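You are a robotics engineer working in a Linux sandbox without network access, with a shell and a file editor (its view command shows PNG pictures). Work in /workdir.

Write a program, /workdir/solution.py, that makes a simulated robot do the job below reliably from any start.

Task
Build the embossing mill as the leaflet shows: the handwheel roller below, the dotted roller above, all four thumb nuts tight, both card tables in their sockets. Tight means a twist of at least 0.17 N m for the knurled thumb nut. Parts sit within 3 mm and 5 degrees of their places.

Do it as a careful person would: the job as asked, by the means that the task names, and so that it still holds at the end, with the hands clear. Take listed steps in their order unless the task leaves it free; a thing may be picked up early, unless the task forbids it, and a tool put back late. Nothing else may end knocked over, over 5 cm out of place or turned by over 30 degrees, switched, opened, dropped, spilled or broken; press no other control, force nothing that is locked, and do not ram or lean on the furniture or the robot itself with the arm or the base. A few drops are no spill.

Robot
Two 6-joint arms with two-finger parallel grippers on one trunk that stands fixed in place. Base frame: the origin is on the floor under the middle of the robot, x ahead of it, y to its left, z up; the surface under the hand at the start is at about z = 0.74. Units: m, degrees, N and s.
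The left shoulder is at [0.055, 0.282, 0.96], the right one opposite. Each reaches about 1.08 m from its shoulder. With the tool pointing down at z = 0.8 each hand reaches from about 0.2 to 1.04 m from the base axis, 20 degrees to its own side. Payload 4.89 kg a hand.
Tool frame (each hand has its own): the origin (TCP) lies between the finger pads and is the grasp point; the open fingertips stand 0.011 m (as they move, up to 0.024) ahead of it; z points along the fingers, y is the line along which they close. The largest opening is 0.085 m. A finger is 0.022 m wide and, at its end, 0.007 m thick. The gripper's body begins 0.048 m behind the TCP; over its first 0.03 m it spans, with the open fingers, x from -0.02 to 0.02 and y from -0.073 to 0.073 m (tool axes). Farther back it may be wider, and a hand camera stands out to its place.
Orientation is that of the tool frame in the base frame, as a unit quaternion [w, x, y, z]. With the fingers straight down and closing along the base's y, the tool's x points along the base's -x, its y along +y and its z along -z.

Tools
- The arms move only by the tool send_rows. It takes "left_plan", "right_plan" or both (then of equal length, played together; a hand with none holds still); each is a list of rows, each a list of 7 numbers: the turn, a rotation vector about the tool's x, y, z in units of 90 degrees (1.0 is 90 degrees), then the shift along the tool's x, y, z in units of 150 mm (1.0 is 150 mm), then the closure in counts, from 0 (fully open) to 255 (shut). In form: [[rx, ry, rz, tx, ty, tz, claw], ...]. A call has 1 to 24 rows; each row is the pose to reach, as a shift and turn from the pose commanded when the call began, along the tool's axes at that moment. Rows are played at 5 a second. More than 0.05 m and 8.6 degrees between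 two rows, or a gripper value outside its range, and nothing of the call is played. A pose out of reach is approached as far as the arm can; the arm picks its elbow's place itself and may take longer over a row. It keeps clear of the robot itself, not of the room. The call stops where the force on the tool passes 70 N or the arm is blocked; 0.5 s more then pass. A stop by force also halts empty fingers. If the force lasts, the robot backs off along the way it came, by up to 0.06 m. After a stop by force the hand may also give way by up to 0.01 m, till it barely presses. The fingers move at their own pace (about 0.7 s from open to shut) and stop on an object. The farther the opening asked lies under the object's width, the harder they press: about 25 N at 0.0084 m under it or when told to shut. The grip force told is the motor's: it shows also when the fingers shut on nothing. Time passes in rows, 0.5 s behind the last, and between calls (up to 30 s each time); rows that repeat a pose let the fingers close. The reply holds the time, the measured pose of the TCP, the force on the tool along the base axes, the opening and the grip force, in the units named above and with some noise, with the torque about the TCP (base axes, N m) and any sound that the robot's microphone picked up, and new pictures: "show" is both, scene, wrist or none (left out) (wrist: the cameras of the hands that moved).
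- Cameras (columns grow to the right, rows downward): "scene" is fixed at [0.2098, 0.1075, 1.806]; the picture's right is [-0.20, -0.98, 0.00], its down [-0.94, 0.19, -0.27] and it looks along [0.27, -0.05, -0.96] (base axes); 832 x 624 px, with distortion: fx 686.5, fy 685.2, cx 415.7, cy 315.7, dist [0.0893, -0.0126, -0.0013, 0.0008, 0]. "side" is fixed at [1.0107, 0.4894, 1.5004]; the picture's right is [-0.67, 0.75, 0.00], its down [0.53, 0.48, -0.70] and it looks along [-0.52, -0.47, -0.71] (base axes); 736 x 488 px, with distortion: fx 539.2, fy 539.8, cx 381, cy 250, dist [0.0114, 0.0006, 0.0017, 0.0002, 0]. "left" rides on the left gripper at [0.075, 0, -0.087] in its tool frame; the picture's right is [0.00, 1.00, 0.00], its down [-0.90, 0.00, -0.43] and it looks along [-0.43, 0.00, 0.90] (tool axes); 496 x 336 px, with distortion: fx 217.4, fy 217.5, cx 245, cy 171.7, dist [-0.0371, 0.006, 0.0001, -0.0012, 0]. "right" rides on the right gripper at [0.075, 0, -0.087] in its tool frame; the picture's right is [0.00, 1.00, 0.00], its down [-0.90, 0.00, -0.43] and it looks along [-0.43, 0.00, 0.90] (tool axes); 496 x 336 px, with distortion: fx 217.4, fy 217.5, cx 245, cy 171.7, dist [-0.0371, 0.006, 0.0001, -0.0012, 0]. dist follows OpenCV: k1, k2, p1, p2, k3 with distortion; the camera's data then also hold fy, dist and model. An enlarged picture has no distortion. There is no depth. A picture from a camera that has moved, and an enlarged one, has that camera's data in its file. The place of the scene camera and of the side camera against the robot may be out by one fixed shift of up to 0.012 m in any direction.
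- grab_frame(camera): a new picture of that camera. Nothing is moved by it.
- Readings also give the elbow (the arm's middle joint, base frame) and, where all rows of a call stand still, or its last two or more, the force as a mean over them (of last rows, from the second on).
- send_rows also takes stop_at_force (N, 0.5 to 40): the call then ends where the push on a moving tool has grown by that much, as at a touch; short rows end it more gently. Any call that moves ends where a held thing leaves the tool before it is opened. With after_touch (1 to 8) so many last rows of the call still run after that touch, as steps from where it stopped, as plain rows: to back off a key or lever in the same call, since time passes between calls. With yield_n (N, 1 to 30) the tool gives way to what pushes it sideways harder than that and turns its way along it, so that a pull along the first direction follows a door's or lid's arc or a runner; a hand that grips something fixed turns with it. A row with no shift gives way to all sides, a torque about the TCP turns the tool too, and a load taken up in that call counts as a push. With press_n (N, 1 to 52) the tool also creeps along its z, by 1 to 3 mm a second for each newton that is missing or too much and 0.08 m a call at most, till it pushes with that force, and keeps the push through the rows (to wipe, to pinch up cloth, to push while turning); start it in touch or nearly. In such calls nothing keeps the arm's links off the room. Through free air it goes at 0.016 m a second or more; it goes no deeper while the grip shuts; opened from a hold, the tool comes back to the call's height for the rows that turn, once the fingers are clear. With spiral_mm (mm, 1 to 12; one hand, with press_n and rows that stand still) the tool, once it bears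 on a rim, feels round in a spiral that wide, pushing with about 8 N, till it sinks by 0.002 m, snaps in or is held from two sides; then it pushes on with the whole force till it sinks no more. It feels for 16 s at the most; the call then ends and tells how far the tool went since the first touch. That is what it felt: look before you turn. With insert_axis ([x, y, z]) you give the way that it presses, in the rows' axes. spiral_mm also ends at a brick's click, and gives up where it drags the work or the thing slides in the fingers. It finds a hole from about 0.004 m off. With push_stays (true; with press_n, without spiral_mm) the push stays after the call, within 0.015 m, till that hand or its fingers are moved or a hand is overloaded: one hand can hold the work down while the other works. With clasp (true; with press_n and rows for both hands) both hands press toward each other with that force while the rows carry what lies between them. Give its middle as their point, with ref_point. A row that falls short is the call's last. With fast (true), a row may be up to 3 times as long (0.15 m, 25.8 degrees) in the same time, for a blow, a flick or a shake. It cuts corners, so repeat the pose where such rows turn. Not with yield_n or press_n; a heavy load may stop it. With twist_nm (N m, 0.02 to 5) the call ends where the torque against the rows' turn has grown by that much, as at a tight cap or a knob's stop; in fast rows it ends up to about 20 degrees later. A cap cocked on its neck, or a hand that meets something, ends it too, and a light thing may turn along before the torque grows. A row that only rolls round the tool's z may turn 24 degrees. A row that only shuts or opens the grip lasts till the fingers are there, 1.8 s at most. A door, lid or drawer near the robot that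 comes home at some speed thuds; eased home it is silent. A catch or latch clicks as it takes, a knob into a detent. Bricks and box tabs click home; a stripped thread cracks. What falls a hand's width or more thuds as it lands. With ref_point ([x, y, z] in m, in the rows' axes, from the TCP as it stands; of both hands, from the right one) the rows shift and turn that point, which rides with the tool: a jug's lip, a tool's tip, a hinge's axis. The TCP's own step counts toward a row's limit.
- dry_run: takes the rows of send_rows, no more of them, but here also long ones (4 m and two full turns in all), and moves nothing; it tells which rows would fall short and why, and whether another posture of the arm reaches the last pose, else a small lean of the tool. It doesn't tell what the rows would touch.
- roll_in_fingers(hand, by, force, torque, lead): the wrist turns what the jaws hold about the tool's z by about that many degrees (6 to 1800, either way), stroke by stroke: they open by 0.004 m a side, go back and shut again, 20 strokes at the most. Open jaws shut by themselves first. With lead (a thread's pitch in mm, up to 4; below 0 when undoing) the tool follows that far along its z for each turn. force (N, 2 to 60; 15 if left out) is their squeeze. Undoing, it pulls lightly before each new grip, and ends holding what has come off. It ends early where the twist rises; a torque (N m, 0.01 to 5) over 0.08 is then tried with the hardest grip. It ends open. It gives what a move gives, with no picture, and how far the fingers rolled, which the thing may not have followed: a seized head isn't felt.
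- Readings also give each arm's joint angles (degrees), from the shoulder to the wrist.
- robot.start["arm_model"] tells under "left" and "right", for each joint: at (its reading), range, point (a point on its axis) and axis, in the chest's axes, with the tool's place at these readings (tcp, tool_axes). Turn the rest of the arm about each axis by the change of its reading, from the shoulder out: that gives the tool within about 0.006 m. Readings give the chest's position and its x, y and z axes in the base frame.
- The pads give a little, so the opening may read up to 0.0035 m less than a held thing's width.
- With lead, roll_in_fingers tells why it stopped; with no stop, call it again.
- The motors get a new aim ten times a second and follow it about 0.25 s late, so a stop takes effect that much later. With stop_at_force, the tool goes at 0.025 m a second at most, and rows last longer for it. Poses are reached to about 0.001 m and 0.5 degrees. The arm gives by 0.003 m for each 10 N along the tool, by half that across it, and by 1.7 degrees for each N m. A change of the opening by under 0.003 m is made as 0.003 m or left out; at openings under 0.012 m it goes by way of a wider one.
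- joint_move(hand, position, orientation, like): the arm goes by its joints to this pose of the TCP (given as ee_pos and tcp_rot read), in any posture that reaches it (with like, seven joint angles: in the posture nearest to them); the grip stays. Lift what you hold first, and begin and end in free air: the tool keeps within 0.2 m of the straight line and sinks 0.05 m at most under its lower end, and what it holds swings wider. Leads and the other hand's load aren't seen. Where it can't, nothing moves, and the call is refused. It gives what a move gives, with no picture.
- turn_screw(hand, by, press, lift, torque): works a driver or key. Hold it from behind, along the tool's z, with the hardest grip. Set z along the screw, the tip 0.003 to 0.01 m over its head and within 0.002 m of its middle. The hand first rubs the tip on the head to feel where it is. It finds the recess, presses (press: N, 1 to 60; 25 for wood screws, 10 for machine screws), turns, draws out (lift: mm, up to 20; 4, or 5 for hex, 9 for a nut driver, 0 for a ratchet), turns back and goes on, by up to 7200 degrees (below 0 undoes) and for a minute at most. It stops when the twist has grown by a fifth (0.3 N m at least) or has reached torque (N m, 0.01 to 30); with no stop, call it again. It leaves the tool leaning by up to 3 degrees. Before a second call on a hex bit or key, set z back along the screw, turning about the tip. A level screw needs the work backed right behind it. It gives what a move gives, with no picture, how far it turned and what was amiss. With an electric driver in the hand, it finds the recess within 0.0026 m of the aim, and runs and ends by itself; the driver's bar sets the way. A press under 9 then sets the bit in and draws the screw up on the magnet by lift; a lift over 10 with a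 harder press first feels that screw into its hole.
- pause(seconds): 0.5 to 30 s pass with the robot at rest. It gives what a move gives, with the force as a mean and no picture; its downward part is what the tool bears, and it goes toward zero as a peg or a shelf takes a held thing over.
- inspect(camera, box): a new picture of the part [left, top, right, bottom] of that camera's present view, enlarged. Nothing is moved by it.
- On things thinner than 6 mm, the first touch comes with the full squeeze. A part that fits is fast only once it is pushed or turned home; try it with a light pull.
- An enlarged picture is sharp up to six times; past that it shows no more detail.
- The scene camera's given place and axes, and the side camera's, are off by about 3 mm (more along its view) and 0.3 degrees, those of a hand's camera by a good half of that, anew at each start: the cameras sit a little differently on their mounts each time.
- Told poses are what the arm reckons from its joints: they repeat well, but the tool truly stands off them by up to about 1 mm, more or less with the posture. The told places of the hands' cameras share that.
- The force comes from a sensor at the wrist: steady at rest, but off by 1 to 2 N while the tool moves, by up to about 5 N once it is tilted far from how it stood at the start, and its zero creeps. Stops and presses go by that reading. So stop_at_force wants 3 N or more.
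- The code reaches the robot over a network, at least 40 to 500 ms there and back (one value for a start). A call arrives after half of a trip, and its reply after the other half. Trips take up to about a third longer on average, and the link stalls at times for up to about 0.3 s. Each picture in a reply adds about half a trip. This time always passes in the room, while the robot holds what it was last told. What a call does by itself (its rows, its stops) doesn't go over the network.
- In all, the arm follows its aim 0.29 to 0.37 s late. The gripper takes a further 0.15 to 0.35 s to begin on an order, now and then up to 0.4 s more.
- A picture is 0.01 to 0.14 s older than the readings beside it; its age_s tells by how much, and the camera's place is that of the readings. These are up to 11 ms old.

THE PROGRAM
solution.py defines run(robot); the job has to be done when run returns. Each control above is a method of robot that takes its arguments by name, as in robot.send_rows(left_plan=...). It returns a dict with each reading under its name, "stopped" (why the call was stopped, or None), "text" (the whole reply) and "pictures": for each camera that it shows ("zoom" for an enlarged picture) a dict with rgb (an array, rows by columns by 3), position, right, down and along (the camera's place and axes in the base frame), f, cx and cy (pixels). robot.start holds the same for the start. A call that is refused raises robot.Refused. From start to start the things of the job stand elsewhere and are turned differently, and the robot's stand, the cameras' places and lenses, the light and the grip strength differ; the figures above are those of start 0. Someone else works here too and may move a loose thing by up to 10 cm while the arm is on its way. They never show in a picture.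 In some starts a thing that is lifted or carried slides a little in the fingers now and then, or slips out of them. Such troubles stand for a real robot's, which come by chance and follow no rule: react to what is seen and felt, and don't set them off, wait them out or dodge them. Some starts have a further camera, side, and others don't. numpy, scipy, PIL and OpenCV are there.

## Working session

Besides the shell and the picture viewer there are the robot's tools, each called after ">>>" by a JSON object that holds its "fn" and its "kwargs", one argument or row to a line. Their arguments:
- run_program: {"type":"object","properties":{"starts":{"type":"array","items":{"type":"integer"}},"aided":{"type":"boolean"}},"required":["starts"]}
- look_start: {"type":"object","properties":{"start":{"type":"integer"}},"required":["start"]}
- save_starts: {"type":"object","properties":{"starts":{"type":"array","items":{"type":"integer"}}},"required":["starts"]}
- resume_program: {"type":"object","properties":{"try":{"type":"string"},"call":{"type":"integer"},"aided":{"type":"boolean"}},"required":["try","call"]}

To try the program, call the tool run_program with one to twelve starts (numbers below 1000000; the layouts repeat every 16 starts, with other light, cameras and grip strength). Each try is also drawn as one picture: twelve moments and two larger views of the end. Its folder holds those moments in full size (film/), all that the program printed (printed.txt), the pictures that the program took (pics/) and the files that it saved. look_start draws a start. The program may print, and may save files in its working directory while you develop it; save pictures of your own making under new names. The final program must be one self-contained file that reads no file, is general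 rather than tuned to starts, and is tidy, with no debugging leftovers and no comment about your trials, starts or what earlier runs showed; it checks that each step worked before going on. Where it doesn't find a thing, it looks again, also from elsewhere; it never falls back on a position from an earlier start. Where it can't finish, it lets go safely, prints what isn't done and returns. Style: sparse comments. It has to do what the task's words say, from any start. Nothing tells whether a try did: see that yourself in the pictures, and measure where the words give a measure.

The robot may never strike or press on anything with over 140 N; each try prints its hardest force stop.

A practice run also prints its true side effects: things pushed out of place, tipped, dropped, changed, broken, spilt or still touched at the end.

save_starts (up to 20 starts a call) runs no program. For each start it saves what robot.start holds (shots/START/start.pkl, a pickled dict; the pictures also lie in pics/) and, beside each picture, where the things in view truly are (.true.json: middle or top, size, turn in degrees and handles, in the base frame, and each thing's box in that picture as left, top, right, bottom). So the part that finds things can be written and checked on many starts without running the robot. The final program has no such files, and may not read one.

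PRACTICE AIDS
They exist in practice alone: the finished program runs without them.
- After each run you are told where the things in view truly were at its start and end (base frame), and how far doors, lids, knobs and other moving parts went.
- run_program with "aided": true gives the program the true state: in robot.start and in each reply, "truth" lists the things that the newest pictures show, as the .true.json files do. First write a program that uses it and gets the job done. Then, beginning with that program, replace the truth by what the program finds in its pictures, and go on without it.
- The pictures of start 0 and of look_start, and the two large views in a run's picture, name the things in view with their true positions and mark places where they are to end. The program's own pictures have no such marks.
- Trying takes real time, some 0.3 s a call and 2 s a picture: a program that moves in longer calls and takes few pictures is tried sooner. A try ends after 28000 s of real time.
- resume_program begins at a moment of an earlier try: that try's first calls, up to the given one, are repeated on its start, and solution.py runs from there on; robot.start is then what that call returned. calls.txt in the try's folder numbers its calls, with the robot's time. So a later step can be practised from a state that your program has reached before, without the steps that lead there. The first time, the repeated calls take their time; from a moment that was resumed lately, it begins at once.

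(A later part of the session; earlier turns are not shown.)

```bash
cd /workdir && cat src/a_*.py src/b_*.py src/c_*.py
```

```text
"""Builds the embossing mill: finds each part by its edges, sets it in place and checks it."""
import functools
import itertools
from collections import namedtuple

import cv2
import numpy as np
from scipy import ndimage
from scipy.spatial.distance import cdist
from scipy.spatial.transform import Rotation

MM = 1e-3
EX, EY, EZ = np.eye(3)
HANDS = ("left", "right")
RNG = np.random.default_rng(0)
DOWN = np.diag([-1.0, 1.0, -1.0])
WIDEST, HAND_LENGTH, WRIST_AHEAD, WRIST_ASIDE = 0.085, 0.242, 0.1, 0.133


# ---------------------------------------------------------------- poses (4 x 4, metres)

def unit(v):
    v = np.asarray(v, float)
    return v / np.maximum(np.linalg.norm(v, axis=-1, keepdims=True), 1e-12)


def turn(axis, degrees):
    return Rotation.from_rotvec(unit(axis) * np.radians(degrees)).as_matrix()


def pose(p=(0, 0, 0), rot=None):
    out = np.eye(4)
    out[:3, 3] = p
    if rot is not None:
        out[:3, :3] = rot
    return out


def inv(t):
    return pose(-t[:3, :3].T @ t[:3, 3], t[:3, :3].T)


def apply(t, points):
    return np.asarray(points) @ t[:3, :3].T + t[:3, 3]


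def shifted(t, by):
    return pose(t[:3, 3] + by, t[:3, :3])


def nudged(t, delta):
    """The pose shifted by delta[:3] and turned about its own origin by the vector delta[3:]."""
    return pose(t[:3, 3] + delta[:3], Rotation.from_rotvec(delta[3:]).as_matrix() @ t[:3, :3])


def rotvec(a, b):
    return Rotation.from_matrix(b[:3, :3] @ a[:3, :3].T).as_rotvec()


def angle(a, b):
    return np.degrees(np.linalg.norm(rotvec(a, b)))


def gap(a, b):
    return np.linalg.norm(a[:3, 3] - b[:3, 3])


def between(u, v):
    return np.degrees(np.arccos(np.clip(unit(u) @ unit(v), -1, 1)))


def swing(u, v):
    """The smallest turn that takes direction u to direction v."""
    axis = np.cross(u, v)
    if np.linalg.norm(axis) < 1e-9:
        axis = np.cross(u, EX if abs(u[0]) < 0.9 else EY)
    return turn(axis, between(u, v))


def heading(v):
    return np.degrees(np.arctan2(v[1], v[0]))


def box(middle, half):
    return middle + np.array(list(itertools.product((-1, 1), repeat=3))) * half


# ---------------------------------------------------------------- shapes (given in mm)

class Shape:
    """Boxes and rods that fill a part, and the edges that a camera sees on it."""

    def __init__(self, size):
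        self.size = size * MM
        self.boxes, self.rods, self.rounds = [], [], []
        self.points, self.tangents = np.zeros((0, 3)), np.zeros((0, 3))
        self.weights = np.zeros(0)

    def add(self, points, tangents, weight):
        self.points = np.vstack([self.points, points * MM])
        self.tangents = np.vstack([self.tangents, np.broadcast_to(tangents, points.shape)])
        self.weights = np.r_[self.weights, np.full(len(points), weight)]

    def line(self, a, b, step=3.0, weight=1.0):
        a, b = np.array(a, float), np.array(b, float)
        n = max(1, int(np.linalg.norm(b - a) / step))
        self.add(a + np.outer((np.arange(n) + 0.5) / n, b - a), unit(b - a), weight)

    def arc(self, centre, u, v, radius, degrees=360, n=16, weight=1.0):
        a = np.radians(degrees) * (np.arange(n)[:, None] + 0.5) / n
        self.add(centre + radius * (np.cos(a) * u + np.sin(a) * v), np.cos(a) * v - np.sin(a) * u, weight)

    def frame(self, lo, hi, z, inset=0.0, step=3.0, weight=1.0):
        for x in (lo[0], hi[0]):
            self.line((x, lo[1] + inset, z), (x, hi[1] - inset, z), step, weight)
        for y in (lo[1], hi[1]):
            self.line((lo[0] + inset, y, z), (hi[0] - inset, y, z), step, weight)

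    def box(self, lo, hi, edges=True, step=3.0):
        lo, hi = np.minimum(lo, hi).astype(float), np.maximum(lo, hi).astype(float)
        self.boxes.append(((lo + hi) / 2 * MM, (hi - lo) / 2 * MM))
        if edges:
            self.frame(lo, hi, lo[2], step=step)
            self.frame(lo, hi, hi[2], step=step)
            for x, y in itertools.product((lo[0], hi[0]), (lo[1], hi[1])):
                self.line((x, y, lo[2]), (x, y, hi[2]), step)

    def rod(self, centre, axis, half, radius, step=3.0, weight=1.0):
        centre = np.array(centre, float)
        self.rods.append((centre * MM, axis, half * MM, radius * MM))
        n = max(2, int(2 * half / step))
        along = np.outer((np.arange(n) + 0.5) / n * 2 * half - half, np.eye(3)[axis])
        if weight:
            self.rounds.append(((centre + along) * MM, np.eye(3)[axis], radius * MM, weight))

    def outline(self, eye):
        """Edge points, tangents and weights, with the silhouettes of the rods as seen from eye."""
        points, tangents, weights = [self.points], [self.tangents], [self.weights]
        for spine, axis, radius, weight in self.rounds:
            out = eye - spine[0]
            out -= axis * (out @ axis)
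            c = min(radius / max(np.linalg.norm(out), 1e-6), 1.0)
            for side in (-1, 1):
                points.append(spine + radius * (c * unit(out) + side * np.sqrt(1 - c * c) * np.cross(axis, unit(out))))
                tangents.append(np.broadcast_to(axis, spine.shape))
                weights.append(np.full(len(spine), weight))
        return np.vstack(points), np.vstack(tangents), np.concatenate(weights)

    def hides(self, eye, points, grow):
        """Which points lie behind or inside this shape (grown by so much), seen from eye."""
        ray = points - eye
        ray = np.where(np.abs(ray) < 1e-9, 1e-9, ray)
        hidden = np.zeros(len(points), bool)
        for centre, half in self.boxes:
            a, b = (centre - half - grow - eye) / ray, (centre + half + grow - eye) / ray
            near, far = np.minimum(a, b).max(1), np.maximum(a, b).min(1)
            hidden |= (near < far) & (near < 1) & (far > 0)
        for centre, axis, half, radius in self.rods:
            across = [k for k in range(3) if k != axis]
            o, d = (eye - centre)[across], ray[:, across]
            dd, od = (d * d).sum(1), d @ o
            root = np.sqrt(np.maximum(od * od - dd * (o @ o - (radius + grow) ** 2), 0))
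            a, b = [(centre[axis] + s * (half + grow) - eye[axis]) / ray[:, axis] for s in (-1, 1)]
            near = np.maximum((-od - root) / dd, np.minimum(a, b))
            far = np.minimum((-od + root) / dd, np.maximum(a, b))
            hidden |= (near < far) & (near < 1) & (far > 0)
        return hidden

    def distance(self, points):
        """Signed distance of points from the shape."""
        best = np.full(len(points), np.inf)
        offsets = [np.abs(points - centre) - half for centre, half in self.boxes]
        for centre, axis, half, radius in self.rods:
            d = points - centre
            offsets.append(np.c_[np.abs(d[:, axis]) - half, np.linalg.norm(np.delete(d, axis, 1), axis=1) - radius])
        for q in offsets:
            best = np.minimum(best, np.linalg.norm(np.maximum(q, 0), axis=1) + np.minimum(q.max(1), 0))
        return best

    def height(self, points, floor):
        """The top of the boxes over each point, or the floor."""
        top = np.zeros(len(points)) + floor
        for centre, half in self.boxes:
            over = (np.abs(points[:, :2] - centre[:2]) < half[:2]).all(1)
            top[over] = np.maximum(top[over], centre[2] + half[2])
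        return top

    def skin(self):
        return self.dotted(4 * MM)

    def dotted(self, step):
        """Points spread over the surface."""
        def spread(half):
            return np.linspace(-half, half, int(np.ceil(2 * half / step)) + 1)

        out = []
        for centre, half in self.boxes:
            grid = np.stack(np.meshgrid(*[spread(h) for h in half]), -1).reshape(-1, 3)
            out.append(centre + grid[(np.abs(grid) > half - 1e-9).any(1)])
        for centre, axis, half, radius in self.rods:
            a = np.linspace(0, 2 * np.pi, 4 * int(np.ceil(1.6 * radius / step)), endpoint=False)
            ring = np.insert(radius * np.c_[np.cos(a), np.sin(a)], axis, 0, 1)
            out += [centre + ring + s * np.eye(3)[axis] for s in spread(half)]
        return np.vstack(out)


def block_shape(height, grooves):
    s, h = Shape(40), height / 2
    s.box((-39, -10, -h), (39, 10, h), edges=False)
    for face, end in itertools.product((-1, 1), repeat=2):
        z, groove = face * h, 5.1 if face in grooves else 0
        s.line((39 * end, -10, z), (39 * end, 10, z), 2)
        s.line((39 * end, 10 * face, -h), (39 * end, 10 * face, h))
        s.arc((28 * end, 0, z), EX, EY, 3.4)
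        for k in (-1, 1):
            s.line((groove * k, 10 * end, z), (39 * k, 10 * end, z))
        if groove:
            s.line((groove * end, -10, z), (groove * end, 10, z), 1.5)
            s.arc((0, 10 * end, z), EX, -face * EZ, groove, 180, 10)
    return s


def roller_shape(wheel):
    s = Shape(90)
    s.rod((0, 0, 0), 1, 58.4, 13)
    for k in (-1, 1):
        end = 98 if wheel and k < 0 else 82
        s.arc((0, 58.4 * k, 0), EX, EZ, 13, n=28)
        s.arc((0, 59.4 * k, 0), EX, EZ, 12, n=28)
        s.rod((0, k * (59.4 + end) / 2, 0), 1, (end - 59.4) / 2, 5)
        s.arc((0, end * k, 0), EX, EZ, 4.8)
        if wheel:
            s.arc((0, -106 + 7.5 * k, 0), EX, EZ, 21.8, n=36)
    if wheel:
        s.rod((0, -106, 0), 1, 6.5, 22.6)
    return s


def nut_shape():
    s = Shape(11)
    s.rod((0, 0, 1.5), 2, 4.4, 11.1, 1.5)
    s.rod((0, 0, 1.5), 2, 5, 10.6, weight=0)
    s.rod((0, 0, -5), 2, 1.5, 7, 1.5)
    for z, radius, n in ((6.5, 10.7, 40), (-2.9, 11.1, 40), (-6.5, 7, 24), (6.5, 3.9, 24), (-6.5, 3.5, 20)):
        s.arc((0, 0, z), EX, EY, radius, n=n)
    return s


def table_shape():
    s = Shape(56)
    s.box((-12, -30, -23.5), (12, 30, 5.5))
    s.box((-25, -56, 5.5), (25, 56, 9.5))
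    for k in (-1, 1):
        s.box((-25, 52 * k, 9.5), (25, 56 * k, 23.5), step=2.5)
    return s


def base_shape():
    s = Shape(90)
    s.box((-62, -86, 0), (62, 86, 18), edges=False)
    s.box((-64, -88, 2), (64, 88, 16), edges=False)
    for k, z in itertools.product((-1, 1), (2, 16)):
        s.rod((62 * k, 0, z), 1, 84, 2, 5, 0.5)
        s.rod((0, 86 * k, z), 0, 60, 2, 5, 0.5)
    for e in (-1, 1):
        x = 42 * e
        s.frame((x - 12.5, -30.5), (x + 12.5, 30.5), 28, 1, 2.5)
        s.frame((x - 16.5, -34.5), (x + 16.5, 34.5), 28, 3, 2.5)
        for k in (-1, 1):
            s.box((x + 12.5 * k, -34.5, 18), (x + 16.5 * k, 34.5, 28), edges=False)
            s.box((x - 12.5, 30.5 * k, 18), (x + 12.5, 34.5 * k, 28), edges=False)
            s.rod((28 * e, 70 * k, 48), 2, 30, 2.9)
            s.rod((28 * e, 70 * k, 85.5), 2, 7.5, 3.0, 1.5)
            s.arc((28 * e, 70 * k, 94), EX, EY, 2.1, n=8)
    return s


def fingertip(width):
    """How far the fingertips stand ahead of the TCP at this opening."""
    return np.sqrt((57.15 * MM) ** 2 - (width / 2 - 5.5 * MM) ** 2) - 32.5 * MM


@functools.lru_cache(64)
def gripper_shape(width, camera=False):
    s, w, tip = Shape(100), width / MM / 2, fingertip(width) / MM
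    for k in (-1, 1):
        for half, inner, outer, front, back in ((11, w, w + 7, tip, tip - 38), (8, w + 7, w + 13, tip - 7, tip - 40),
                                                (14, w, w + 33, tip - 40, tip - 58), (19, 0.4 * w, 62 + w / 4, tip - 58, -92)):
            s.box((-half, inner * k, back), (half, outer * k, front), edges=False)
    s.box((-19, -40, -100), (19, 40, -47), edges=False)
    s.box((-56, -17, -123), (-30, 17, -84), edges=False)
    if camera:
        s.box((30, -17, -120), (93, 17, -83), edges=False)
    s.rod((0, 0, -150), 2, 50, 39, weight=0)
    return s


def board_shape():
    s = Shape(400)
    s.box((-225, -380, -9), (105, 380, 0), edges=False)
    return s


def cradles_shape():
    s = Shape(200)
    for y, k in itertools.product((-183, -47, 47, 183), (-1, 1)):
        s.box((-145, y - 6, 0), (-145 + 16 * k, y + 6, 20), edges=False)
        s.box((-145 + 6 * k, y - 6, 20), (-145 + 16 * k, y + 6, 30), edges=False)
    return s


Grasp = namedtuple("Grasp", "at width cost")


def grasps_at(point, axis, width, depths):
    """Tool poses in a part's frame that close on a point along an axis, from all round it."""
    first, width = EX if abs(axis[2]) > 0.9 else EZ, width * MM
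    for a, sign, depth in itertools.product(np.arange(0, 360, 7.5), (1, -1), depths):
        y, z = sign * axis, turn(axis, a) @ first
        at = pose(np.array(point) * MM + z * (depth * MM - fingertip(width)), np.c_[np.cross(y, z), y, z])
        yield Grasp(at, width, 0.2 * np.linalg.norm(point) + max(depths) - depth)


class Kind:
    """A kind of part: its looks, the ways it can lie, its grips, and its places on the base (mm)."""

    def __init__(self, name, shape, colour, rests, twins, grips, slots, entry, axis=None, push=10, rise=0):
        self.name, self.shape, self.skin, self.colour, self.rests = name, shape, shape.skin, colour, rests
        self.axis, self.push, self.entry, self.rise = axis, push, entry * MM, rise * MM
        self.twins = [pose(rot=t) for t in twins]
        self.slots = [pose(np.array(s) * MM) for s in slots]
        self.grasps = [g for grip in grips for g in grasps_at(*grip)]

    def leans(self):
        """Ways to lean on something that look different, some 20 degrees apart."""
        if self.axis is not None:
            return [turn(EX, a) for a in (range(-30, 31, 10) if self.axis == 1 else range(0, 181, 20))]
        ups = [turn(EZ, 137.5 * i) @ (np.sqrt(1 - z * z), 0, z) for i, z in enumerate(np.linspace(-0.99, 0.99, 80))]
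        return [swing(up, EZ) for up in ups if np.argmax([apply(t, up) @ (1, 0, 1) for t in self.twins]) == 0]

    def squared(self, at):
        """The same pose, with a round part spun about its axis till its x is level and its z points up."""
        if self.axis is None or abs(at[2, self.axis]) > 0.9999:
            return at
        axis = at[:3, self.axis]
        x = unit(np.cross(axis, EZ))
        return pose(at[:3, 3], np.c_[x, axis, np.cross(x, axis)] if self.axis == 1 else np.c_[x, np.cross(axis, x), axis])

    def sits(self, at, place, rise=0.0):
        """Whether a part at this pose is on a place, or up to so much above it."""
        turns = [angle(at, place @ t) if self.axis is None else between(at[:3, self.axis], (place @ t)[:3, self.axis])
                 for t in self.twins]
        return min(turns) < 4 and gap(at, shifted(place, EZ * np.clip(at[2, 3] - place[2, 3], 0, rise))) < 2.7 * MM

    def stances(self, rest):
        """The turns about the vertical of one way to lie that look different."""
        own = [rest @ t[:3, :3] @ rest.T for t in self.twins]
        period = 360 / sum(t[2, 2] > 0.999 for t in own)
        n = int(np.ceil(np.radians(period) * self.shape.size / (4.5 * MM)))
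        return [turn(EZ, period * i / n) @ rest for i in range(n)]


def make_kinds():
    """The kinds in the order of the leaflet. A grip is: point, closing axis, width, fingertip depths."""
    same, half = np.eye(3), [np.eye(3), turn(EZ, 180)]
    lying = [same, turn(EX, 90), turn(EY, 90), turn(EX, 180)]
    ochre, red = (0.25, 0.63, 4.0, 5.4, 0.23), (0.8, -0.07, 3.8, 5.1, 0.25)

    def block(name, height, grooves, colour, z):
        depths = (6, 3, 0, -2)
        grips = [((x, 0, 0), EY, 20, depths) for x in (0, -14, 14, -28, 28)]
        grips += [((0, 0, 0), EX, 78, depths)] + [((x, 0, 0), EZ, height, depths) for x in (-16, 16)]
        both = len(grooves) == 2
        return Kind(name, block_shape(height, grooves), colour, lying[:3] if both else lying,
                    half + [turn(EX, 180), turn(EY, 180)] * both, grips, [(0, 70, z), (0, -70, z)], 94 - z + height / 2)

    def roller(name, wheel, colour, z):
        grips = [((0, y - 10 * wheel, 0), EX, 26, (8, 6, 4)) for y in (0, -15, 15, -30, 30)]
        return Kind(name, roller_shape(wheel), colour, [same], [same] if wheel else half, grips, [(0, 0, z)], 13, axis=1)

    spins = [turn(EZ, a) for a in range(0, 360, 15)]
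    nut = Kind("thumb nut", nut_shape(), (0.02, 0.0, 4.3, 5.5, 0.19), [same, turn(EX, 40), turn(EX, 90), turn(EX, 180)], spins,
               [(t @ (x, 0, 1.5), t[:, 1], 21.8, (5, 3.5, 2, 0.5)) for t in spins[:12] for x in (0, -5, 5)],
               [(x, y, 86.5) for x in (-28, 28) for y in (70, -70)], 8, axis=2, rise=6)
    table = Kind("card table", table_shape(), (0.04, 0.11, 4.7, 5.7, 0.15),
                 [same] + [turn(EX, a) for a in (13, 45, 90)] + [turn(EY, a) for a in (20, 65, 90, 180)], half,
                 [((x, y, 17), EY, 4.5, (6, 4, 2, 0)) for x in (-14, 14) for y in (-54, 54)]
                 + [((0, y, 7.5), EX, 50, (8,)) for y in (0, -25, 25)]
                 + [((0, 0, -12), EX, 24, (6, 2)), ((0, 0, -12), EY, 60, (6, 2))],
                 [(-42, 0, 41.5), (42, 0, 41.5)], 10, push=5)
    return [block("lower block", 20, (1,), ochre, 28), roller("handwheel roller", True, (-0.05, -0.06, 4.1, 4.9, 0.145), 38),
            block("spacer block", 26, (-1, 1), (-0.01, -0.02, 3.5, 4.6, 0.14), 51), roller("dotted roller", False, ochre, 64),
            block("bearing cap", 16, (-1,), red, 72), nut, table]


BASE, BOARD, CRADLES, KINDS = base_shape(), board_shape(), cradles_shape(), make_kinds()
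NUT, TABLE, GREEN = KINDS[5], KINDS[6], (-0.35, 0.11, 4.3, 5.7, 0.185)


# ---------------------------------------------------------------- fitting shapes to pictures

class View:
    """An undistorted picture with its camera's pose, and what stands in front of the parts."""

    def __init__(self, picture, mount=np.eye(4)):
        u, _, vt = np.linalg.svd(np.array([picture[k] for k in ("right", "down", "along")], float).T)
        self.told = pose(picture["position"], u @ vt)
        self.pose = self.told @ mount
        self.f, self.centre = float(picture["f"]), np.array([picture["cx"], picture["cy"]]) - 0.5
        self.rgb = np.asarray(picture["rgb"])
        self.size = np.array(self.rgb.shape[1::-1])
        self.log = cv2.GaussianBlur(np.log(self.rgb.astype(np.float32) + 25), (0, 0), 0.7)
        self.covers = []

    @property
    def eye(self):
        return self.pose[:3, 3]

    def project(self, points):
        c = apply(inv(self.pose), points)
        return self.centre + self.f * c[..., :2] / np.maximum(c[..., 2:], 1e-3)

    def holds(self, pixels, margin=2):
        return ((pixels > margin) & (pixels < self.size - 1 - margin)).all(-1)

    def sample(self, image, pixels):
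        flat = pixels.reshape(len(pixels), -1, 2).astype(np.float32)
        out = cv2.remap(image, flat, None, cv2.INTER_LINEAR, borderMode=cv2.BORDER_REPLICATE)
        return out.reshape(pixels.shape[:-1] + image.shape[2:])


class Outline:
    """The edges of a posed shape that one view shows."""

    def __init__(self, view, shape, at, covers=(), clip=True):
        eye = apply(inv(at), view.eye)
        points, tangents, weights = shape.outline(eye)
        keep = ~shape.hides(eye, points, -0.25 * MM)
        points, tangents, weights = apply(at, points[keep]), tangents[keep] @ at[:3, :3].T, weights[keep]
        pixels = view.project(points)
        along = view.project(points + tangents * 0.1 * MM) - pixels
        depth = (points - view.eye) @ view.pose[:3, 2]
        length = np.linalg.norm(along, axis=1) * depth / (view.f * 0.1 * MM)
        weights = weights * np.minimum(length, 1)
        keep = (depth > 0.02) & (length > 0.25) & (view.holds(pixels) | (not clip))
        for other, where, grow in list(covers) + view.covers:
            back = inv(where)
            keep &= ~other.hides(apply(back, view.eye), apply(back, points), grow)
        self.points, self.pixels, self.depth, self.weights = points[keep], pixels[keep], depth[keep], weights[keep]
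        self.along, self.count = unit(along[keep]), keep.sum()
        self.normals = np.c_[-self.along[:, 1], self.along[:, 0]]


class Edges(Outline):
    """An outline with the contrast across each of its points."""

    def __init__(self, view, shape, at, reach, covers=()):
        super().__init__(view, shape, at, covers)
        if not self.count:
            return
        self.scale = view.f / np.median(self.depth)
        slope = ((self.pixels - view.centre) * self.normals).sum(1) / view.f
        self.pull = (np.c_[self.normals, -slope] * (view.f / self.depth)[:, None]) @ view.pose[:3, :3].T
        self.jacobian = np.c_[self.pull, np.cross(self.points - at[:3, 3], self.pull)]
        self.reach = int(np.clip(reach * self.scale, 4, 120))
        across = np.arange(-self.reach - 1, self.reach + 2)
        taps = np.linspace(-1, 1, 5) * np.clip(0.8 * MM * self.scale, 1.5, 4)
        grid = (self.pixels[:, None, None] + across[None, :, None, None] * self.normals[:, None, None]
                + taps[None, None, :, None] * self.along[:, None, None])
        strip = view.sample(view.log, grid).mean(2)
        self.step = np.linalg.norm(strip[:, 2:] - strip[:, :-2], axis=2)
        beside = ndimage.grey_opening(self.step, size=(1, 9), mode="nearest")
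        sharp = np.maximum(self.step - beside - 0.008, 0)
        self.peaks = (self.step >= ndimage.maximum_filter1d(self.step, 3, axis=1)) * sharp / (sharp + 0.05)
        self.peaks[:, [0, -1]] = 0

    def response(self, slack):
        """For each edge point and offset in pixels, how well a contrast within slack supports it."""
        width = max(slack * self.scale, 0.9)
        offsets = np.arange(-int(2 * width) - 1, int(2 * width) + 2)
        log = ndimage.grey_dilation(np.log(self.peaks + 1e-4), structure=-0.5 * (offsets[None] / width) ** 2,
                                    mode="constant", cval=-9)
        return np.exp(log)

    def matches(self, slack):
        """The offset in pixels of the likeliest contrast near each point, and its strength."""
        width = max(slack * self.scale, 1.0)
        value = self.peaks * np.exp(-0.5 * (np.arange(-self.reach, self.reach + 1) / width) ** 2)
        k = np.clip(value.argmax(1), 1, 2 * self.reach - 1)
        rows = np.arange(self.count)
        a, b, c = (self.step[rows, k + d] for d in (-1, 0, 1))
        return k - self.reach + np.clip(0.5 * (a - c) / np.minimum(a - 2 * b + c, -1e-6), -0.5, 0.5), value[rows, k]


def seen_edges(views, shape, at, reach, covers):
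    return [e for e in (Edges(v, shape, at, reach, covers) for v in views) if e.count > 3]


def freedom(shift, degrees, axes=np.eye(3)):
    """Columns that span the motions a fit may make, each as long as the motion that is expected."""
    basis = np.diag(np.r_[np.broadcast_to(shift, 3) * MM, np.radians(np.broadcast_to(degrees, 3))])
    return np.kron(np.eye(2), axes) @ basis[:, basis.any(0)]


def search(views, shape, at, basis, covers=(), rounds=(1.0, 0.45, 0.2), tries=700):
    """Random search for the pose whose edges meet the most contrast."""
    for spread in rounds:
        span = spread * np.linalg.norm((np.abs(basis[:3]) + shape.size * np.abs(basis[3:])), axis=1).max()
        edges = seen_edges(views, shape, at, 2.5 * span, covers)
        if not edges:
            break
        mean, root = np.zeros(basis.shape[1]), spread * np.eye(basis.shape[1])
        for slack in (0.25, 0.18, 0.12, 0.08):
            draws = mean + np.vstack([np.zeros(len(mean)), RNG.standard_normal((tries, len(mean))) @ root.T])
            scores = 0
            for e in edges:
                table = (e.response(slack * span) * e.weights[:, None]).astype(np.float32)
                index = np.clip(np.rint(draws @ (e.jacobian @ basis).T).astype(int) + e.reach, 0, 2 * e.reach)
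                scores = scores + table.ravel()[index + np.arange(e.count) * table.shape[1]].sum(1)
            best = draws[np.argsort(-scores)[:tries // 25]]
            mean = best[:3].mean(0)
            root = np.linalg.cholesky((best - mean).T @ (best - mean) / len(best) + (0.04 * spread) ** 2 * np.eye(len(mean)))
        at = nudged(at, basis @ best[0])
    return at


def polish(views, shape, at, basis, covers=(), slacks=(0.8, 0.6, 0.4, 0.3, 0.2, 0.2)):
    """Least squares on the nearest contrasts."""
    moved = np.zeros(basis.shape[1])
    for slack in slacks:
        normal, pull = np.eye(len(moved)), -moved
        for e in seen_edges(views, shape, at, 3 * slack * MM, covers):
            offset, strength = e.matches(slack * MM)
            jacobian, weight = e.jacobian @ basis, strength * e.weights
            normal += jacobian.T @ (jacobian * weight[:, None])
            pull = pull + jacobian.T @ (offset * weight)
        step = np.linalg.solve(normal, pull)
        moved += step
        at = nudged(at, basis @ step)
    return at


def support(views, shape, at, covers=(), slack=0.3):
    """Mean contrast on the visible edges, and how much edge is in view."""
    edges = [Edges(v, shape, at, 3 * slack * MM, covers) for v in views]
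    seen = sum(e.weights.sum() for e in edges)
    found = sum(e.matches(slack * MM)[1] @ e.weights for e in edges if e.count)
    return found / max(seen, 1.0), seen


def calibrate(views, shape, at):
    """The shape's pose and the error of the hand camera's mount that agree with all views."""
    mount, moved = inv(views[0].told) @ views[0].pose, np.zeros(12)
    basis = np.diag(np.r_[[5 * MM] * 3, np.radians([0.05, 0.05, 1]), np.array([1.5, 1.5, 2.5]) * MM, np.radians([0.15] * 3)])
    own = [polish([v], shape, search([v], shape, at, freedom(3, 0.5)), freedom(2, 1)) for v in views]
    fits = []
    for view, fit in zip(views, own):
        e = Edges(view, shape, fit, MM)
        weight = e.matches(0.2 * MM)[1] * e.weights
        spread = np.linalg.inv(e.jacobian.T @ (e.jacobian * weight[:, None]) + 1e4 * np.eye(6))
        fits.append((inv(view.pose) @ fit, np.linalg.inv(spread + np.diag(np.r_[[0.3 * MM] * 3, [1e-3] * 3] ** 2))))
    for _ in range(4):
        normal, pull = np.eye(12), -moved
        for view, (seen, trust) in zip(views, fits):
            camera = view.told @ mount
            fit, rot = camera @ seen, camera[:3, :3]
            lever = np.cross(rot.T, fit[:3, 3] - camera[:3, 3]).T
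            jacobian = np.c_[np.eye(6), -np.block([[rot, lever], [np.zeros((3, 3)), rot]])] @ basis
            normal += jacobian.T @ trust @ jacobian
            pull = pull + jacobian.T @ trust @ np.r_[fit[:3, 3] - at[:3, 3], rotvec(at, fit)]
        step = np.linalg.solve(normal, pull)
        moved += step
        at, mount = nudged(at, (basis @ step)[:6]), mount @ nudged(np.eye(4), (basis @ step)[6:])
    for view in views:
        view.pose = view.told @ mount
    return at, mount
```

```bash
cd /workdir && cat src/d_*.py src/e_*.py
```

```text
# ---------------------------------------------------------------- finding parts

Part = namedtuple("Part", "kind at score")
SURE = 0.37


class Site:
    """The board, the base on it, and the parts that are built in."""

    def __init__(self, board, drift=np.eye(4), built=()):
        self.board, self.base, self.floor = board, board @ drift, board[2, 3]
        self.solids = [(BASE, self.base), (CRADLES, board)] + [(kind.shape, self.base @ slot) for kind, slot in built]

    def covers(self, parts=()):
        return [(shape, at, 0.5 * MM) for shape, at in self.solids + [(p.kind.shape, p.at) for p in parts]]

    def over_ground(self, points):
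        """How high the points stand over the table top, the board and its cradles."""
        local = apply(inv(self.board), points)
        return local[:, 2] - CRADLES.height(local, BOARD.height(local, -9 * MM))

    def possible(self, part, others=()):
        """Whether a part can lie like this: on the table, short of the leaflet, and not inside anything."""
        x, y, _ = apply(inv(self.board), part.at[:3, 3])
        core = apply(part.at, 0.75 * part.kind.skin[::5])
        depths = [shape.distance(apply(inv(at), core)) for shape, at, _ in self.covers(others)] + [self.over_ground(core)]
        return x > -0.27 and (x < 0.15 or abs(y) > 0.27) and all((d < -1.5 * MM).mean() < 0.1 for d in depths)


def overhead(views, lo, hi, scale):
    """Joins views taken from one place into one that looks straight down, and tells which pixels they fill."""
    eye, size = views[0].eye, np.ceil((hi - lo)[:2] * scale).astype(int)
    x, y = np.meshgrid(lo[0] + np.arange(size[0]) / scale, hi[1] - np.arange(size[1]) / scale)
    level = np.dstack([x, y, np.full_like(x, lo[2])])
    total, weight = 0, 0
    for view in views:
        pixels = view.project(level).astype(np.float32)
        share = np.clip(np.minimum(pixels, view.size - 1 - pixels).min(2), 1e-3, 80).astype(np.float32) ** 2
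        blur = max(0.4 * view.f / (eye[2] - lo[2]) / scale, 0.3)
        total += view.sample(cv2.GaussianBlur(view.rgb.astype(np.float32), (0, 0), blur), pixels) * share[..., None]
        weight += share
    camera = dict(position=eye, right=EX, down=-EY, along=-EZ, f=(eye[2] - lo[2]) * scale,
                  cx=(eye[0] - lo[0]) * scale + 0.5, cy=(hi[1] - eye[1]) * scale + 0.5)
    return View(dict(camera, rgb=total / weight[..., None])), weight > 4


def likeness(log, colour):
    """How well colours (logarithms) agree with: red over green, green over blue, darkest, brightest, tolerance."""
    red, green, blue = np.moveaxis(log, -1, 0)
    tint = np.hypot(red - green - colour[0], green - blue - colour[1]) / colour[4]
    shade = (green - np.clip(green, colour[2], colour[3])) / 0.2
    return np.exp(-0.5 * (tint ** 4 + shade ** 2))


def colour_match(views, kind, at):
    pixels = [v.project(apply(at, kind.skin)) for v in views]
    shown = np.concatenate([likeness(v.sample(v.log, p[None])[0], kind.colour)[v.holds(p)] for v, p in zip(views, pixels)])
    return min(shown.sum() / (0.55 * max(len(shown), 1)), 1.0)


class Finder:
    """Slides the outlines of the parts over an overhead view, their middles from lo to hi."""
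    SCALE, CELL, RIM = 2000, 3, 80

    def __init__(self, views, site, lo, hi):
        self.site, rim = site, self.RIM * self.CELL / self.SCALE
        self.top, filled = overhead(views, lo - (rim, rim, 0), hi + rim, self.SCALE)
        self.filled = filled.astype(np.float32)
        dx, dy = (cv2.Sobel(self.top.log, -1, *d, scale=0.25) for d in ((1, 0), (0, 1)))
        steps = [np.sqrt(np.square(dx * float(np.cos(a)) + dy * float(np.sin(a))).sum(2)) * self.filled
                 for a in np.arange(8) * np.pi / 8]
        maps = []
        for k, step in enumerate(steps):
            beside = cv2.morphologyEx(step, cv2.MORPH_OPEN, np.ones((7, 7)))
            sharp = np.maximum(step - np.maximum(1.3 * steps[k - 4], beside) - 0.015, 0)
            spread = cv2.dilate(sharp / (sharp + 0.05), np.ones((5, 5)))
            maps.append(cv2.GaussianBlur(spread, (0, 0), 1.5)[::self.CELL, ::self.CELL])
        self.maps = np.array(maps) - 0.4 * np.mean(maps, 0)
        self.busy = cv2.dilate(np.clip(np.max(steps, 0) / 0.3 - 0.2, 0, 1), np.ones((3, 3)))

    def silhouette(self, shape, at):
        mask, pixels = np.zeros(self.filled.shape, np.uint8), self.top.project(apply(at, shape.skin))
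        mask[tuple(np.rint(pixels[self.top.holds(pixels)]).astype(int).T[::-1])] = 1
        return cv2.dilate(mask, cv2.getStructuringElement(cv2.MORPH_ELLIPSE, (11, 11)))

    def erase(self, shape, at):
        """Takes a known thing out of the evidence."""
        left = 1 - self.silhouette(shape, at)
        self.maps *= left[::self.CELL, ::self.CELL]
        self.busy *= left

    def spot(self, pixel, z):
        ray = self.top.pose[:3, :3] @ np.r_[(pixel - self.top.centre) / self.top.f, 1]
        return self.top.eye + ray * (z - self.top.eye[2]) / ray[2]

    def slide(self, kind, rot, lift, corner, size, colour):
        """The score of one stance at each cell of a tile."""
        middle = (corner + size / 2) * self.CELL
        at = pose(self.spot(middle, self.site.floor + lift - (kind.skin @ rot[2]).min()), rot)
        outline = Outline(self.top, kind.shape, at, clip=False)
        some = np.searchsorted(np.cumsum(outline.weights), (np.arange(48) + 0.5) / 48 * outline.weights.sum())
        normals = outline.normals[some] @ (1, 1j)
        order = np.argsort((normals ** 2 / np.sum(normals ** 2 + 1e-6)).real)
        maps = [self.maps[k] for k in np.rint(np.angle(normals[order]) * 8 / np.pi).astype(int) % 8]
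        edges = outline.pixels[some[order]]
        inside = self.top.project(apply(at, 0.85 * kind.skin[np.linspace(0, len(kind.skin) - 1, 14).astype(int)]))

        def mean(images, pixels):
            cells = corner + np.clip(np.rint((pixels - middle) / self.CELL), -self.RIM, self.RIM).astype(int)
            return np.maximum(sum(m[v:v + size[1], u:u + size[0]] for m, (u, v) in zip(images, cells)), 0) / len(cells)

        crosswise, lengthwise = mean(maps[:16], edges[:16]), mean(maps[16:], edges[16:])
        return np.sqrt(crosswise * lengthwise) * np.minimum(mean([colour] * 14, inside) / 0.55, 1)

    def guesses(self, kind, rests, lifts=(0,)):
        """Rough poses, the likeliest first: on the ground, or so high above the board."""
        colour = (likeness(self.top.log, kind.colour) * self.filled)[::self.CELL, ::self.CELL].astype(np.float32)
        cells, found = np.array(colour.shape[::-1]) - 2 * self.RIM, []
        count = np.ceil(cells / (160 * (self.top.eye[2] - self.site.floor) + 30)).astype(int)
        size = cells // count
        for corner, rest, lift in itertools.product(self.RIM + np.argwhere(np.ones(count)) * size, rests, lifts):
            if colour[corner[1]:, corner[0]:][:size[1], :size[0]].sum() < 20:
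                continue
            stances = kind.stances(self.site.board[:3, :3] @ rest)
            scores = np.array([self.slide(kind, rot, lift, corner, size, colour) for rot in stances])
            best = scores.max(0) * (1 if rest is kind.rests[0] else 0.92)
            for v, u in np.argwhere((best >= ndimage.maximum_filter(best, 9)) & (best > 0.12)):
                found.append((best[v, u], (corner + (u, v)) * self.CELL, stances[scores[:, v, u].argmax()], lift))
        for score, pixel, rot, lift in sorted(found, key=lambda f: -f[0]):
            at = pose(self.spot(pixel, self.site.floor + lift - (kind.skin @ rot[2]).min()), rot)
            yield Part(kind, at if lift else self.grounded(kind, at), score)

    def grounded(self, kind, at):
        """The pose, moved along the line of sight till the part rests on the ground."""
        z = at[2, 3] - np.percentile(self.site.over_ground(apply(at, kind.skin)), 2)
        return pose(self.spot(self.top.project(at[:3, 3]), z), at[:3, :3])

    def clutter(self, part):
        """How much contrast lies in a ring round the part."""
        inside = self.silhouette(part.kind.shape, part.at)
        ring = cv2.dilate(inside, np.ones((25, 25))) > cv2.dilate(inside, np.ones((5, 5)))
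        return self.busy[ring].mean() if ring.any() else 1.0


def refit(views, kind, at, basis, covers=()):
    """The best pose near a guess. A turn about a round part's own axis doesn't show."""
    if kind.axis is not None:
        basis = np.vstack([basis[:3], basis[3:] - np.outer(at[:3, kind.axis], at[:3, kind.axis] @ basis[3:])])
    at = polish(views, kind.shape, search(views, kind.shape, at, basis, covers), basis, covers)
    return Part(kind, at, support(views, kind.shape, at, covers)[0] * colour_match(views, kind, at))


def distinct(guesses, count, each):
    """The first guesses, but only a few of those that lie in one place."""
    taken = []
    for guess in guesses:
        if sum(gap(guess.at, t.at) < 0.8 * guess.kind.shape.size for t in taken) < each:
            taken.append(guess)
        if len(taken) == count:
            break
    return taken


def gather(finders, wanted, doubts):
    """The best parts that the finders show, as many of each kind as are wanted, large kinds first."""
    def doubt(part):
        aside = BOARD.distance(apply(inv(site.board), part.at[None, :3, 3]) * (1, 1, 0))[0]
        return min(aside, 0.05) + sum(p.score for p in doubts if p.kind is part.kind and gap(p.at, part.at) < 0.03)

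    sure, unsure, site = [], [], finders[0].site
    for finder, solid in itertools.product(finders, site.solids):
        finder.erase(*solid)
    for kind in sorted(wanted, key=lambda k: -k.shape.size):
        fits, taken = [], []
        for finder in finders:
            guesses = (g for g in finder.guesses(kind, kind.rests) if site.possible(g, sure))
            for guess in distinct(guesses, 3 * wanted[kind] + 6 + 3 * sum(p.kind is kind for p in doubts), 2):
                fit = refit([finder.top], kind, guess.at, freedom((1.5, 1.5, 0.5), (3, 3, 2)), site.covers(sure))
                score = 0.4 * fit.score + 0.6 * guess.score - 0.6 * finder.clutter(fit) - doubt(fit)
                fits.append(Part(kind, finder.grounded(kind, fit.at), score))
                DBG.append((fits[-1], guess.score, fit.score, finder.clutter(fit)))
        for fit in sorted(fits, key=lambda f: -f.score):
            if len(taken) < wanted[kind] and site.possible(fit, sure + taken):
                taken.append(fit)
        for part in taken:
            (sure if part.score > SURE else unsure).append(part)
            for finder in finders if part.score > SURE else ():
                finder.erase(kind.shape, part.at)
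    return sure + [p for p in unsure if site.possible(p, sure)]


def agreed(views, part, covers):
    """The part with a score that the view which fits it worst has a say in, and the weight of all evidence."""
    each = [support([v], part.kind.shape, part.at, covers) for v in views]
    seen = sum(amount for _, amount in each)
    worst = min(share for share, amount in each if amount >= 0.2 * seen)
    whole = sum(Outline(v, part.kind.shape, part.at).weights.sum() for v in views)
    score = (part.score + min(worst, part.score)) / 2 * min(seen / (0.5 * whole + 1), 1)
    return part._replace(score=score), (score - 0.38 + 0.02 * part.at[2, 2]) * seen if score > 0.4 else score - 1


def identify(views, site, kind, near, span, others, hints=()):
    """The exact pose of a part whose middle lies within span of a point, from close views."""
    def fitted(at, *spread):
        return refit(views, kind, at, freedom(*spread), covers)

    def ranked(fits):
        weighed = [agreed(views, f, covers) for f in fits if site.possible(f)]
        return [part for part, _ in sorted(weighed, key=lambda w: -w[1])]

    covers = site.covers(others)
    finder = Finder([v for v in views if gap(v.pose, views[0].pose) < 5 * MM], site, near - span, near + span)
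    best = ranked([fitted(at, (1, 1, 2), 1) for at in hints])
    for rests, lifts, enough in ((kind.rests, [0], 0.52), (kind.leans, [0], 0.48), (kind.leans, [0.018, 0.038, 0.058, 0.08], 0)):
        guesses = distinct((g for g in finder.guesses(kind, rests, lifts) if site.possible(g)), 8 + 4 * len(lifts), 6)
        fits = ranked(fitted(g.at, (2, 2, 5), (6, 6, 3)) for g in guesses)[:4]
        fits = ranked(fits + [fitted(f.at, (1.5, 1.5, 3), (7, 7, 2)) for f in fits])
        best = ranked(best[:1] + fits[:1] + [fitted(f.at @ pose(rot=turn(EX, 180)), 1, 2) for f in fits[:1]])
        if best and best[0].score > enough:
            break
    if not best:
        return Part(kind, pose(near), 0.0)
    best, face = best[0], np.round(best[0].at[2, :3])
    if kind.axis != 1 and between(best.at[2, :3], face) < 6:
        level = fitted(pose(best.at[:3, 3], swing(best.at[:3, :3] @ face, EZ) @ best.at[:3, :3]), 0.5, (0, 0, 0.4))
        best = best._replace(at=level.at) if level.score > 0.9 * best.score else best
    return best._replace(at=kind.squared(best.at))
DBG=[]


# ---------------------------------------------------------------- cameras and arms

class Trouble(Exception):
    """A step didn't work."""


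class Short(Trouble):
    """An arm didn't get where it was sent."""


class Camera:
    def __init__(self, robot, name):
        self.robot, self.name = robot, name
        self.wide, self.mount = View(robot.start["pictures"][name]), np.eye(4)

    def picture(self, points=None):
        """An enlarged picture that holds these points as far as the camera sees them, or its whole view."""
        pixels = np.array([(0, 0), self.wide.size]) if points is None else self.wide.project(points)
        lo = np.clip(pixels.min(0), 0, self.wide.size - 16)
        hi = np.clip(pixels.max(0), lo + 16, self.wide.size)
        reply = self.robot.inspect(camera=self.name, box=[int(v) for v in (*lo, *hi)])
        return View(reply["pictures"]["zoom"], self.mount)

    def tiles(self, middle, half, counts=(1, 1)):
        """Enlarged pictures that together hold a box: so many along x and along y."""
        each = np.divide(half, (*counts, 1))
        return [self.picture(box(middle + each * (2 * i + 1 - counts[0], 2 * j + 1 - counts[1], 0), each + (0.012, 0.012, 0)))
                for i in range(counts[0]) for j in range(counts[1])]


class Arm(Camera):
    def __init__(self, robot, hand):
        super().__init__(robot, hand)
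        self.reply, self.opening, self.side = robot.start, WIDEST, 1 if hand == "left" else -1
        self.shoulder = np.add(robot.start["arm_model"][hand]["point"][0], robot.start["chest position"])
        self.lens, self.board, self.load = inv(self.at) @ self.wide.pose, None, None

    def read(self, name):
        return self.reply[f"{self.name}_{name}"]

    @property
    def at(self):
        return pose(self.read("ee_pos"), Rotation.from_quat(np.roll(self.read("tcp_rot"), -1)).as_matrix())

    def picture(self, points=None):
        self.wide.pose = self.at @ self.lens
        view = super().picture(points)
        view.covers = [(gripper_shape(self.read("width")), self.at, MM)]
        return view

    def vantage(self, point, yaw, pitch, distance):
        """The tool pose that shows a point, clear of the fingers, along a line that leans by pitch."""
        rot = turn(EZ, yaw) @ turn(EY, 12 - pitch) @ DOWN
        return pose(point + distance * turn(EZ, yaw) @ turn(EY, -pitch) @ EZ - rot @ self.lens[:3, 3], rot)

    def posture(self, tool):
        """The last joint's angle, the stretch of the arm, and the middles of the wrist's housings."""
        x, _, z, p = tool[:3].T
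        centre = p - HAND_LENGTH * z
        out = centre - self.shoulder
        bearing = np.arctan2(out[1], out[0]) + self.side * np.arcsin(min(WRIST_ASIDE / np.hypot(*out[:2]), 1))
        across = np.array([-np.sin(bearing), np.cos(bearing), 0])
        ahead = unit(np.cross(z, across))
        behind = centre - WRIST_AHEAD * ahead
        forearm = behind + self.side * WRIST_ASIDE * across
        roll = np.degrees(np.arctan2(np.cross(x, ahead) @ z, -x @ ahead))
        stretch = np.cross(across, EZ) @ (forearm - self.shoulder), np.linalg.norm(forearm - self.shoulder)
        return roll, stretch, np.array([centre + 0.07 * z, centre, behind, forearm])

    def reaches(self, tool):
        roll, (ahead, length), wrist = self.posture(tool)
        return abs(roll) < 160 and ahead > 0.16 and length < 0.79 and wrist[:, 0].min() > 0.14

    def outward(self, tool):
        """The pose, moved ahead till the wrist is well clear of the trunk."""
        return shifted(tool, EX * max(0.22 - self.posture(tool)[2][:, 0].min(), 0))

    def path(self, a, b, step):
        """Poses from a to b along which the last joint turns evenly."""
        change = np.r_[b[:3, 3] - a[:3, 3], Rotation.from_matrix(swing(a[:3, 2], b[:3, 2])).as_rotvec()]
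        rolls, n = (self.posture(a)[0], self.posture(b)[0]), int(max(gap(a, b) / step, angle(a, b) / 8)) + 1
        while True:
            shares = np.arange(1, n + 1) / n
            way = [nudged(a, change * t) for t in shares]
            way = [p @ pose(rot=turn(EZ, roll - self.posture(p)[0])) for p, roll in zip(way, np.interp(shares, (0, 1), rolls))]
            sharpest = max(map(angle, [a] + way, way))
            if sharpest < 8.3:
                return way
            if n > 200:
                raise Trouble(f"the {self.name} wrist can't turn that way")
            n = int(n * sharpest / 8) + 1

    def rows(self, steps):
        claw = int(round(255 * (1 - self.opening / WIDEST)))
        return {self.name + "_plan": [[*map(float, np.r_[rotvec(np.eye(4), d) * 2 / np.pi, d[:3, 3] / 0.15]), claw]
                                      for d in steps]}

    def send(self, way, **guard):
        """Plays the poses as rows. Tells whether a touch ended the move."""
        start = self.at
        for first in range(0, len(way), 20):
            steps = [inv(start) @ t for t in way[first:first + 20]]
            self.reply, start = self.robot.send_rows(**self.rows(steps), **guard), start @ steps[-1]
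            if self.reply["stopped"]:
                if "as much as was asked" in self.reply["stopped"]:
                    return True
                raise Trouble(self.reply["stopped"])
        return False

    def could(self, *ways):
        """Asks the robot whether it could follow these lists of poses."""
        some = [way[i] for way in ways for i in np.unique(np.linspace(len(way) - 1, 0, 24 // len(ways)).astype(int))]
        try:
            return "fall short" not in self.robot.dry_run(**self.rows([inv(self.at) @ t for t in some]))["text"]
        except self.robot.Refused:
            return True

    def press(self, force, spiral):
        """Pushes the load down, feeling round where it bears on a rim."""
        self.reply = self.robot.send_rows(**self.rows([np.eye(4)] * 2), press_n=force, spiral_mm=spiral,
                                          insert_axis=[float(v) for v in -self.at[2, :3]])

    def move(self, *stops, step=0.04, **guard):
        way = [self.at]
        for stop in stops:
            way += self.path(way[-1], stop, step)
        touched = self.send(way[1:] + way[-1:], **guard)
        if not touched and (gap(self.at, way[-1]) > 8 * MM or angle(self.at, way[-1]) > 4):
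            raise Short(f"the {self.name} arm fell short")
        return touched

    def jaws(self, opening):
        self.opening = float(np.clip(opening, 0, WIDEST))
        self.send([self.at])

    def holds(self, width):
        return abs(self.read("width") - width) < 3.5 * MM and self.read("finger_force") > 5
```

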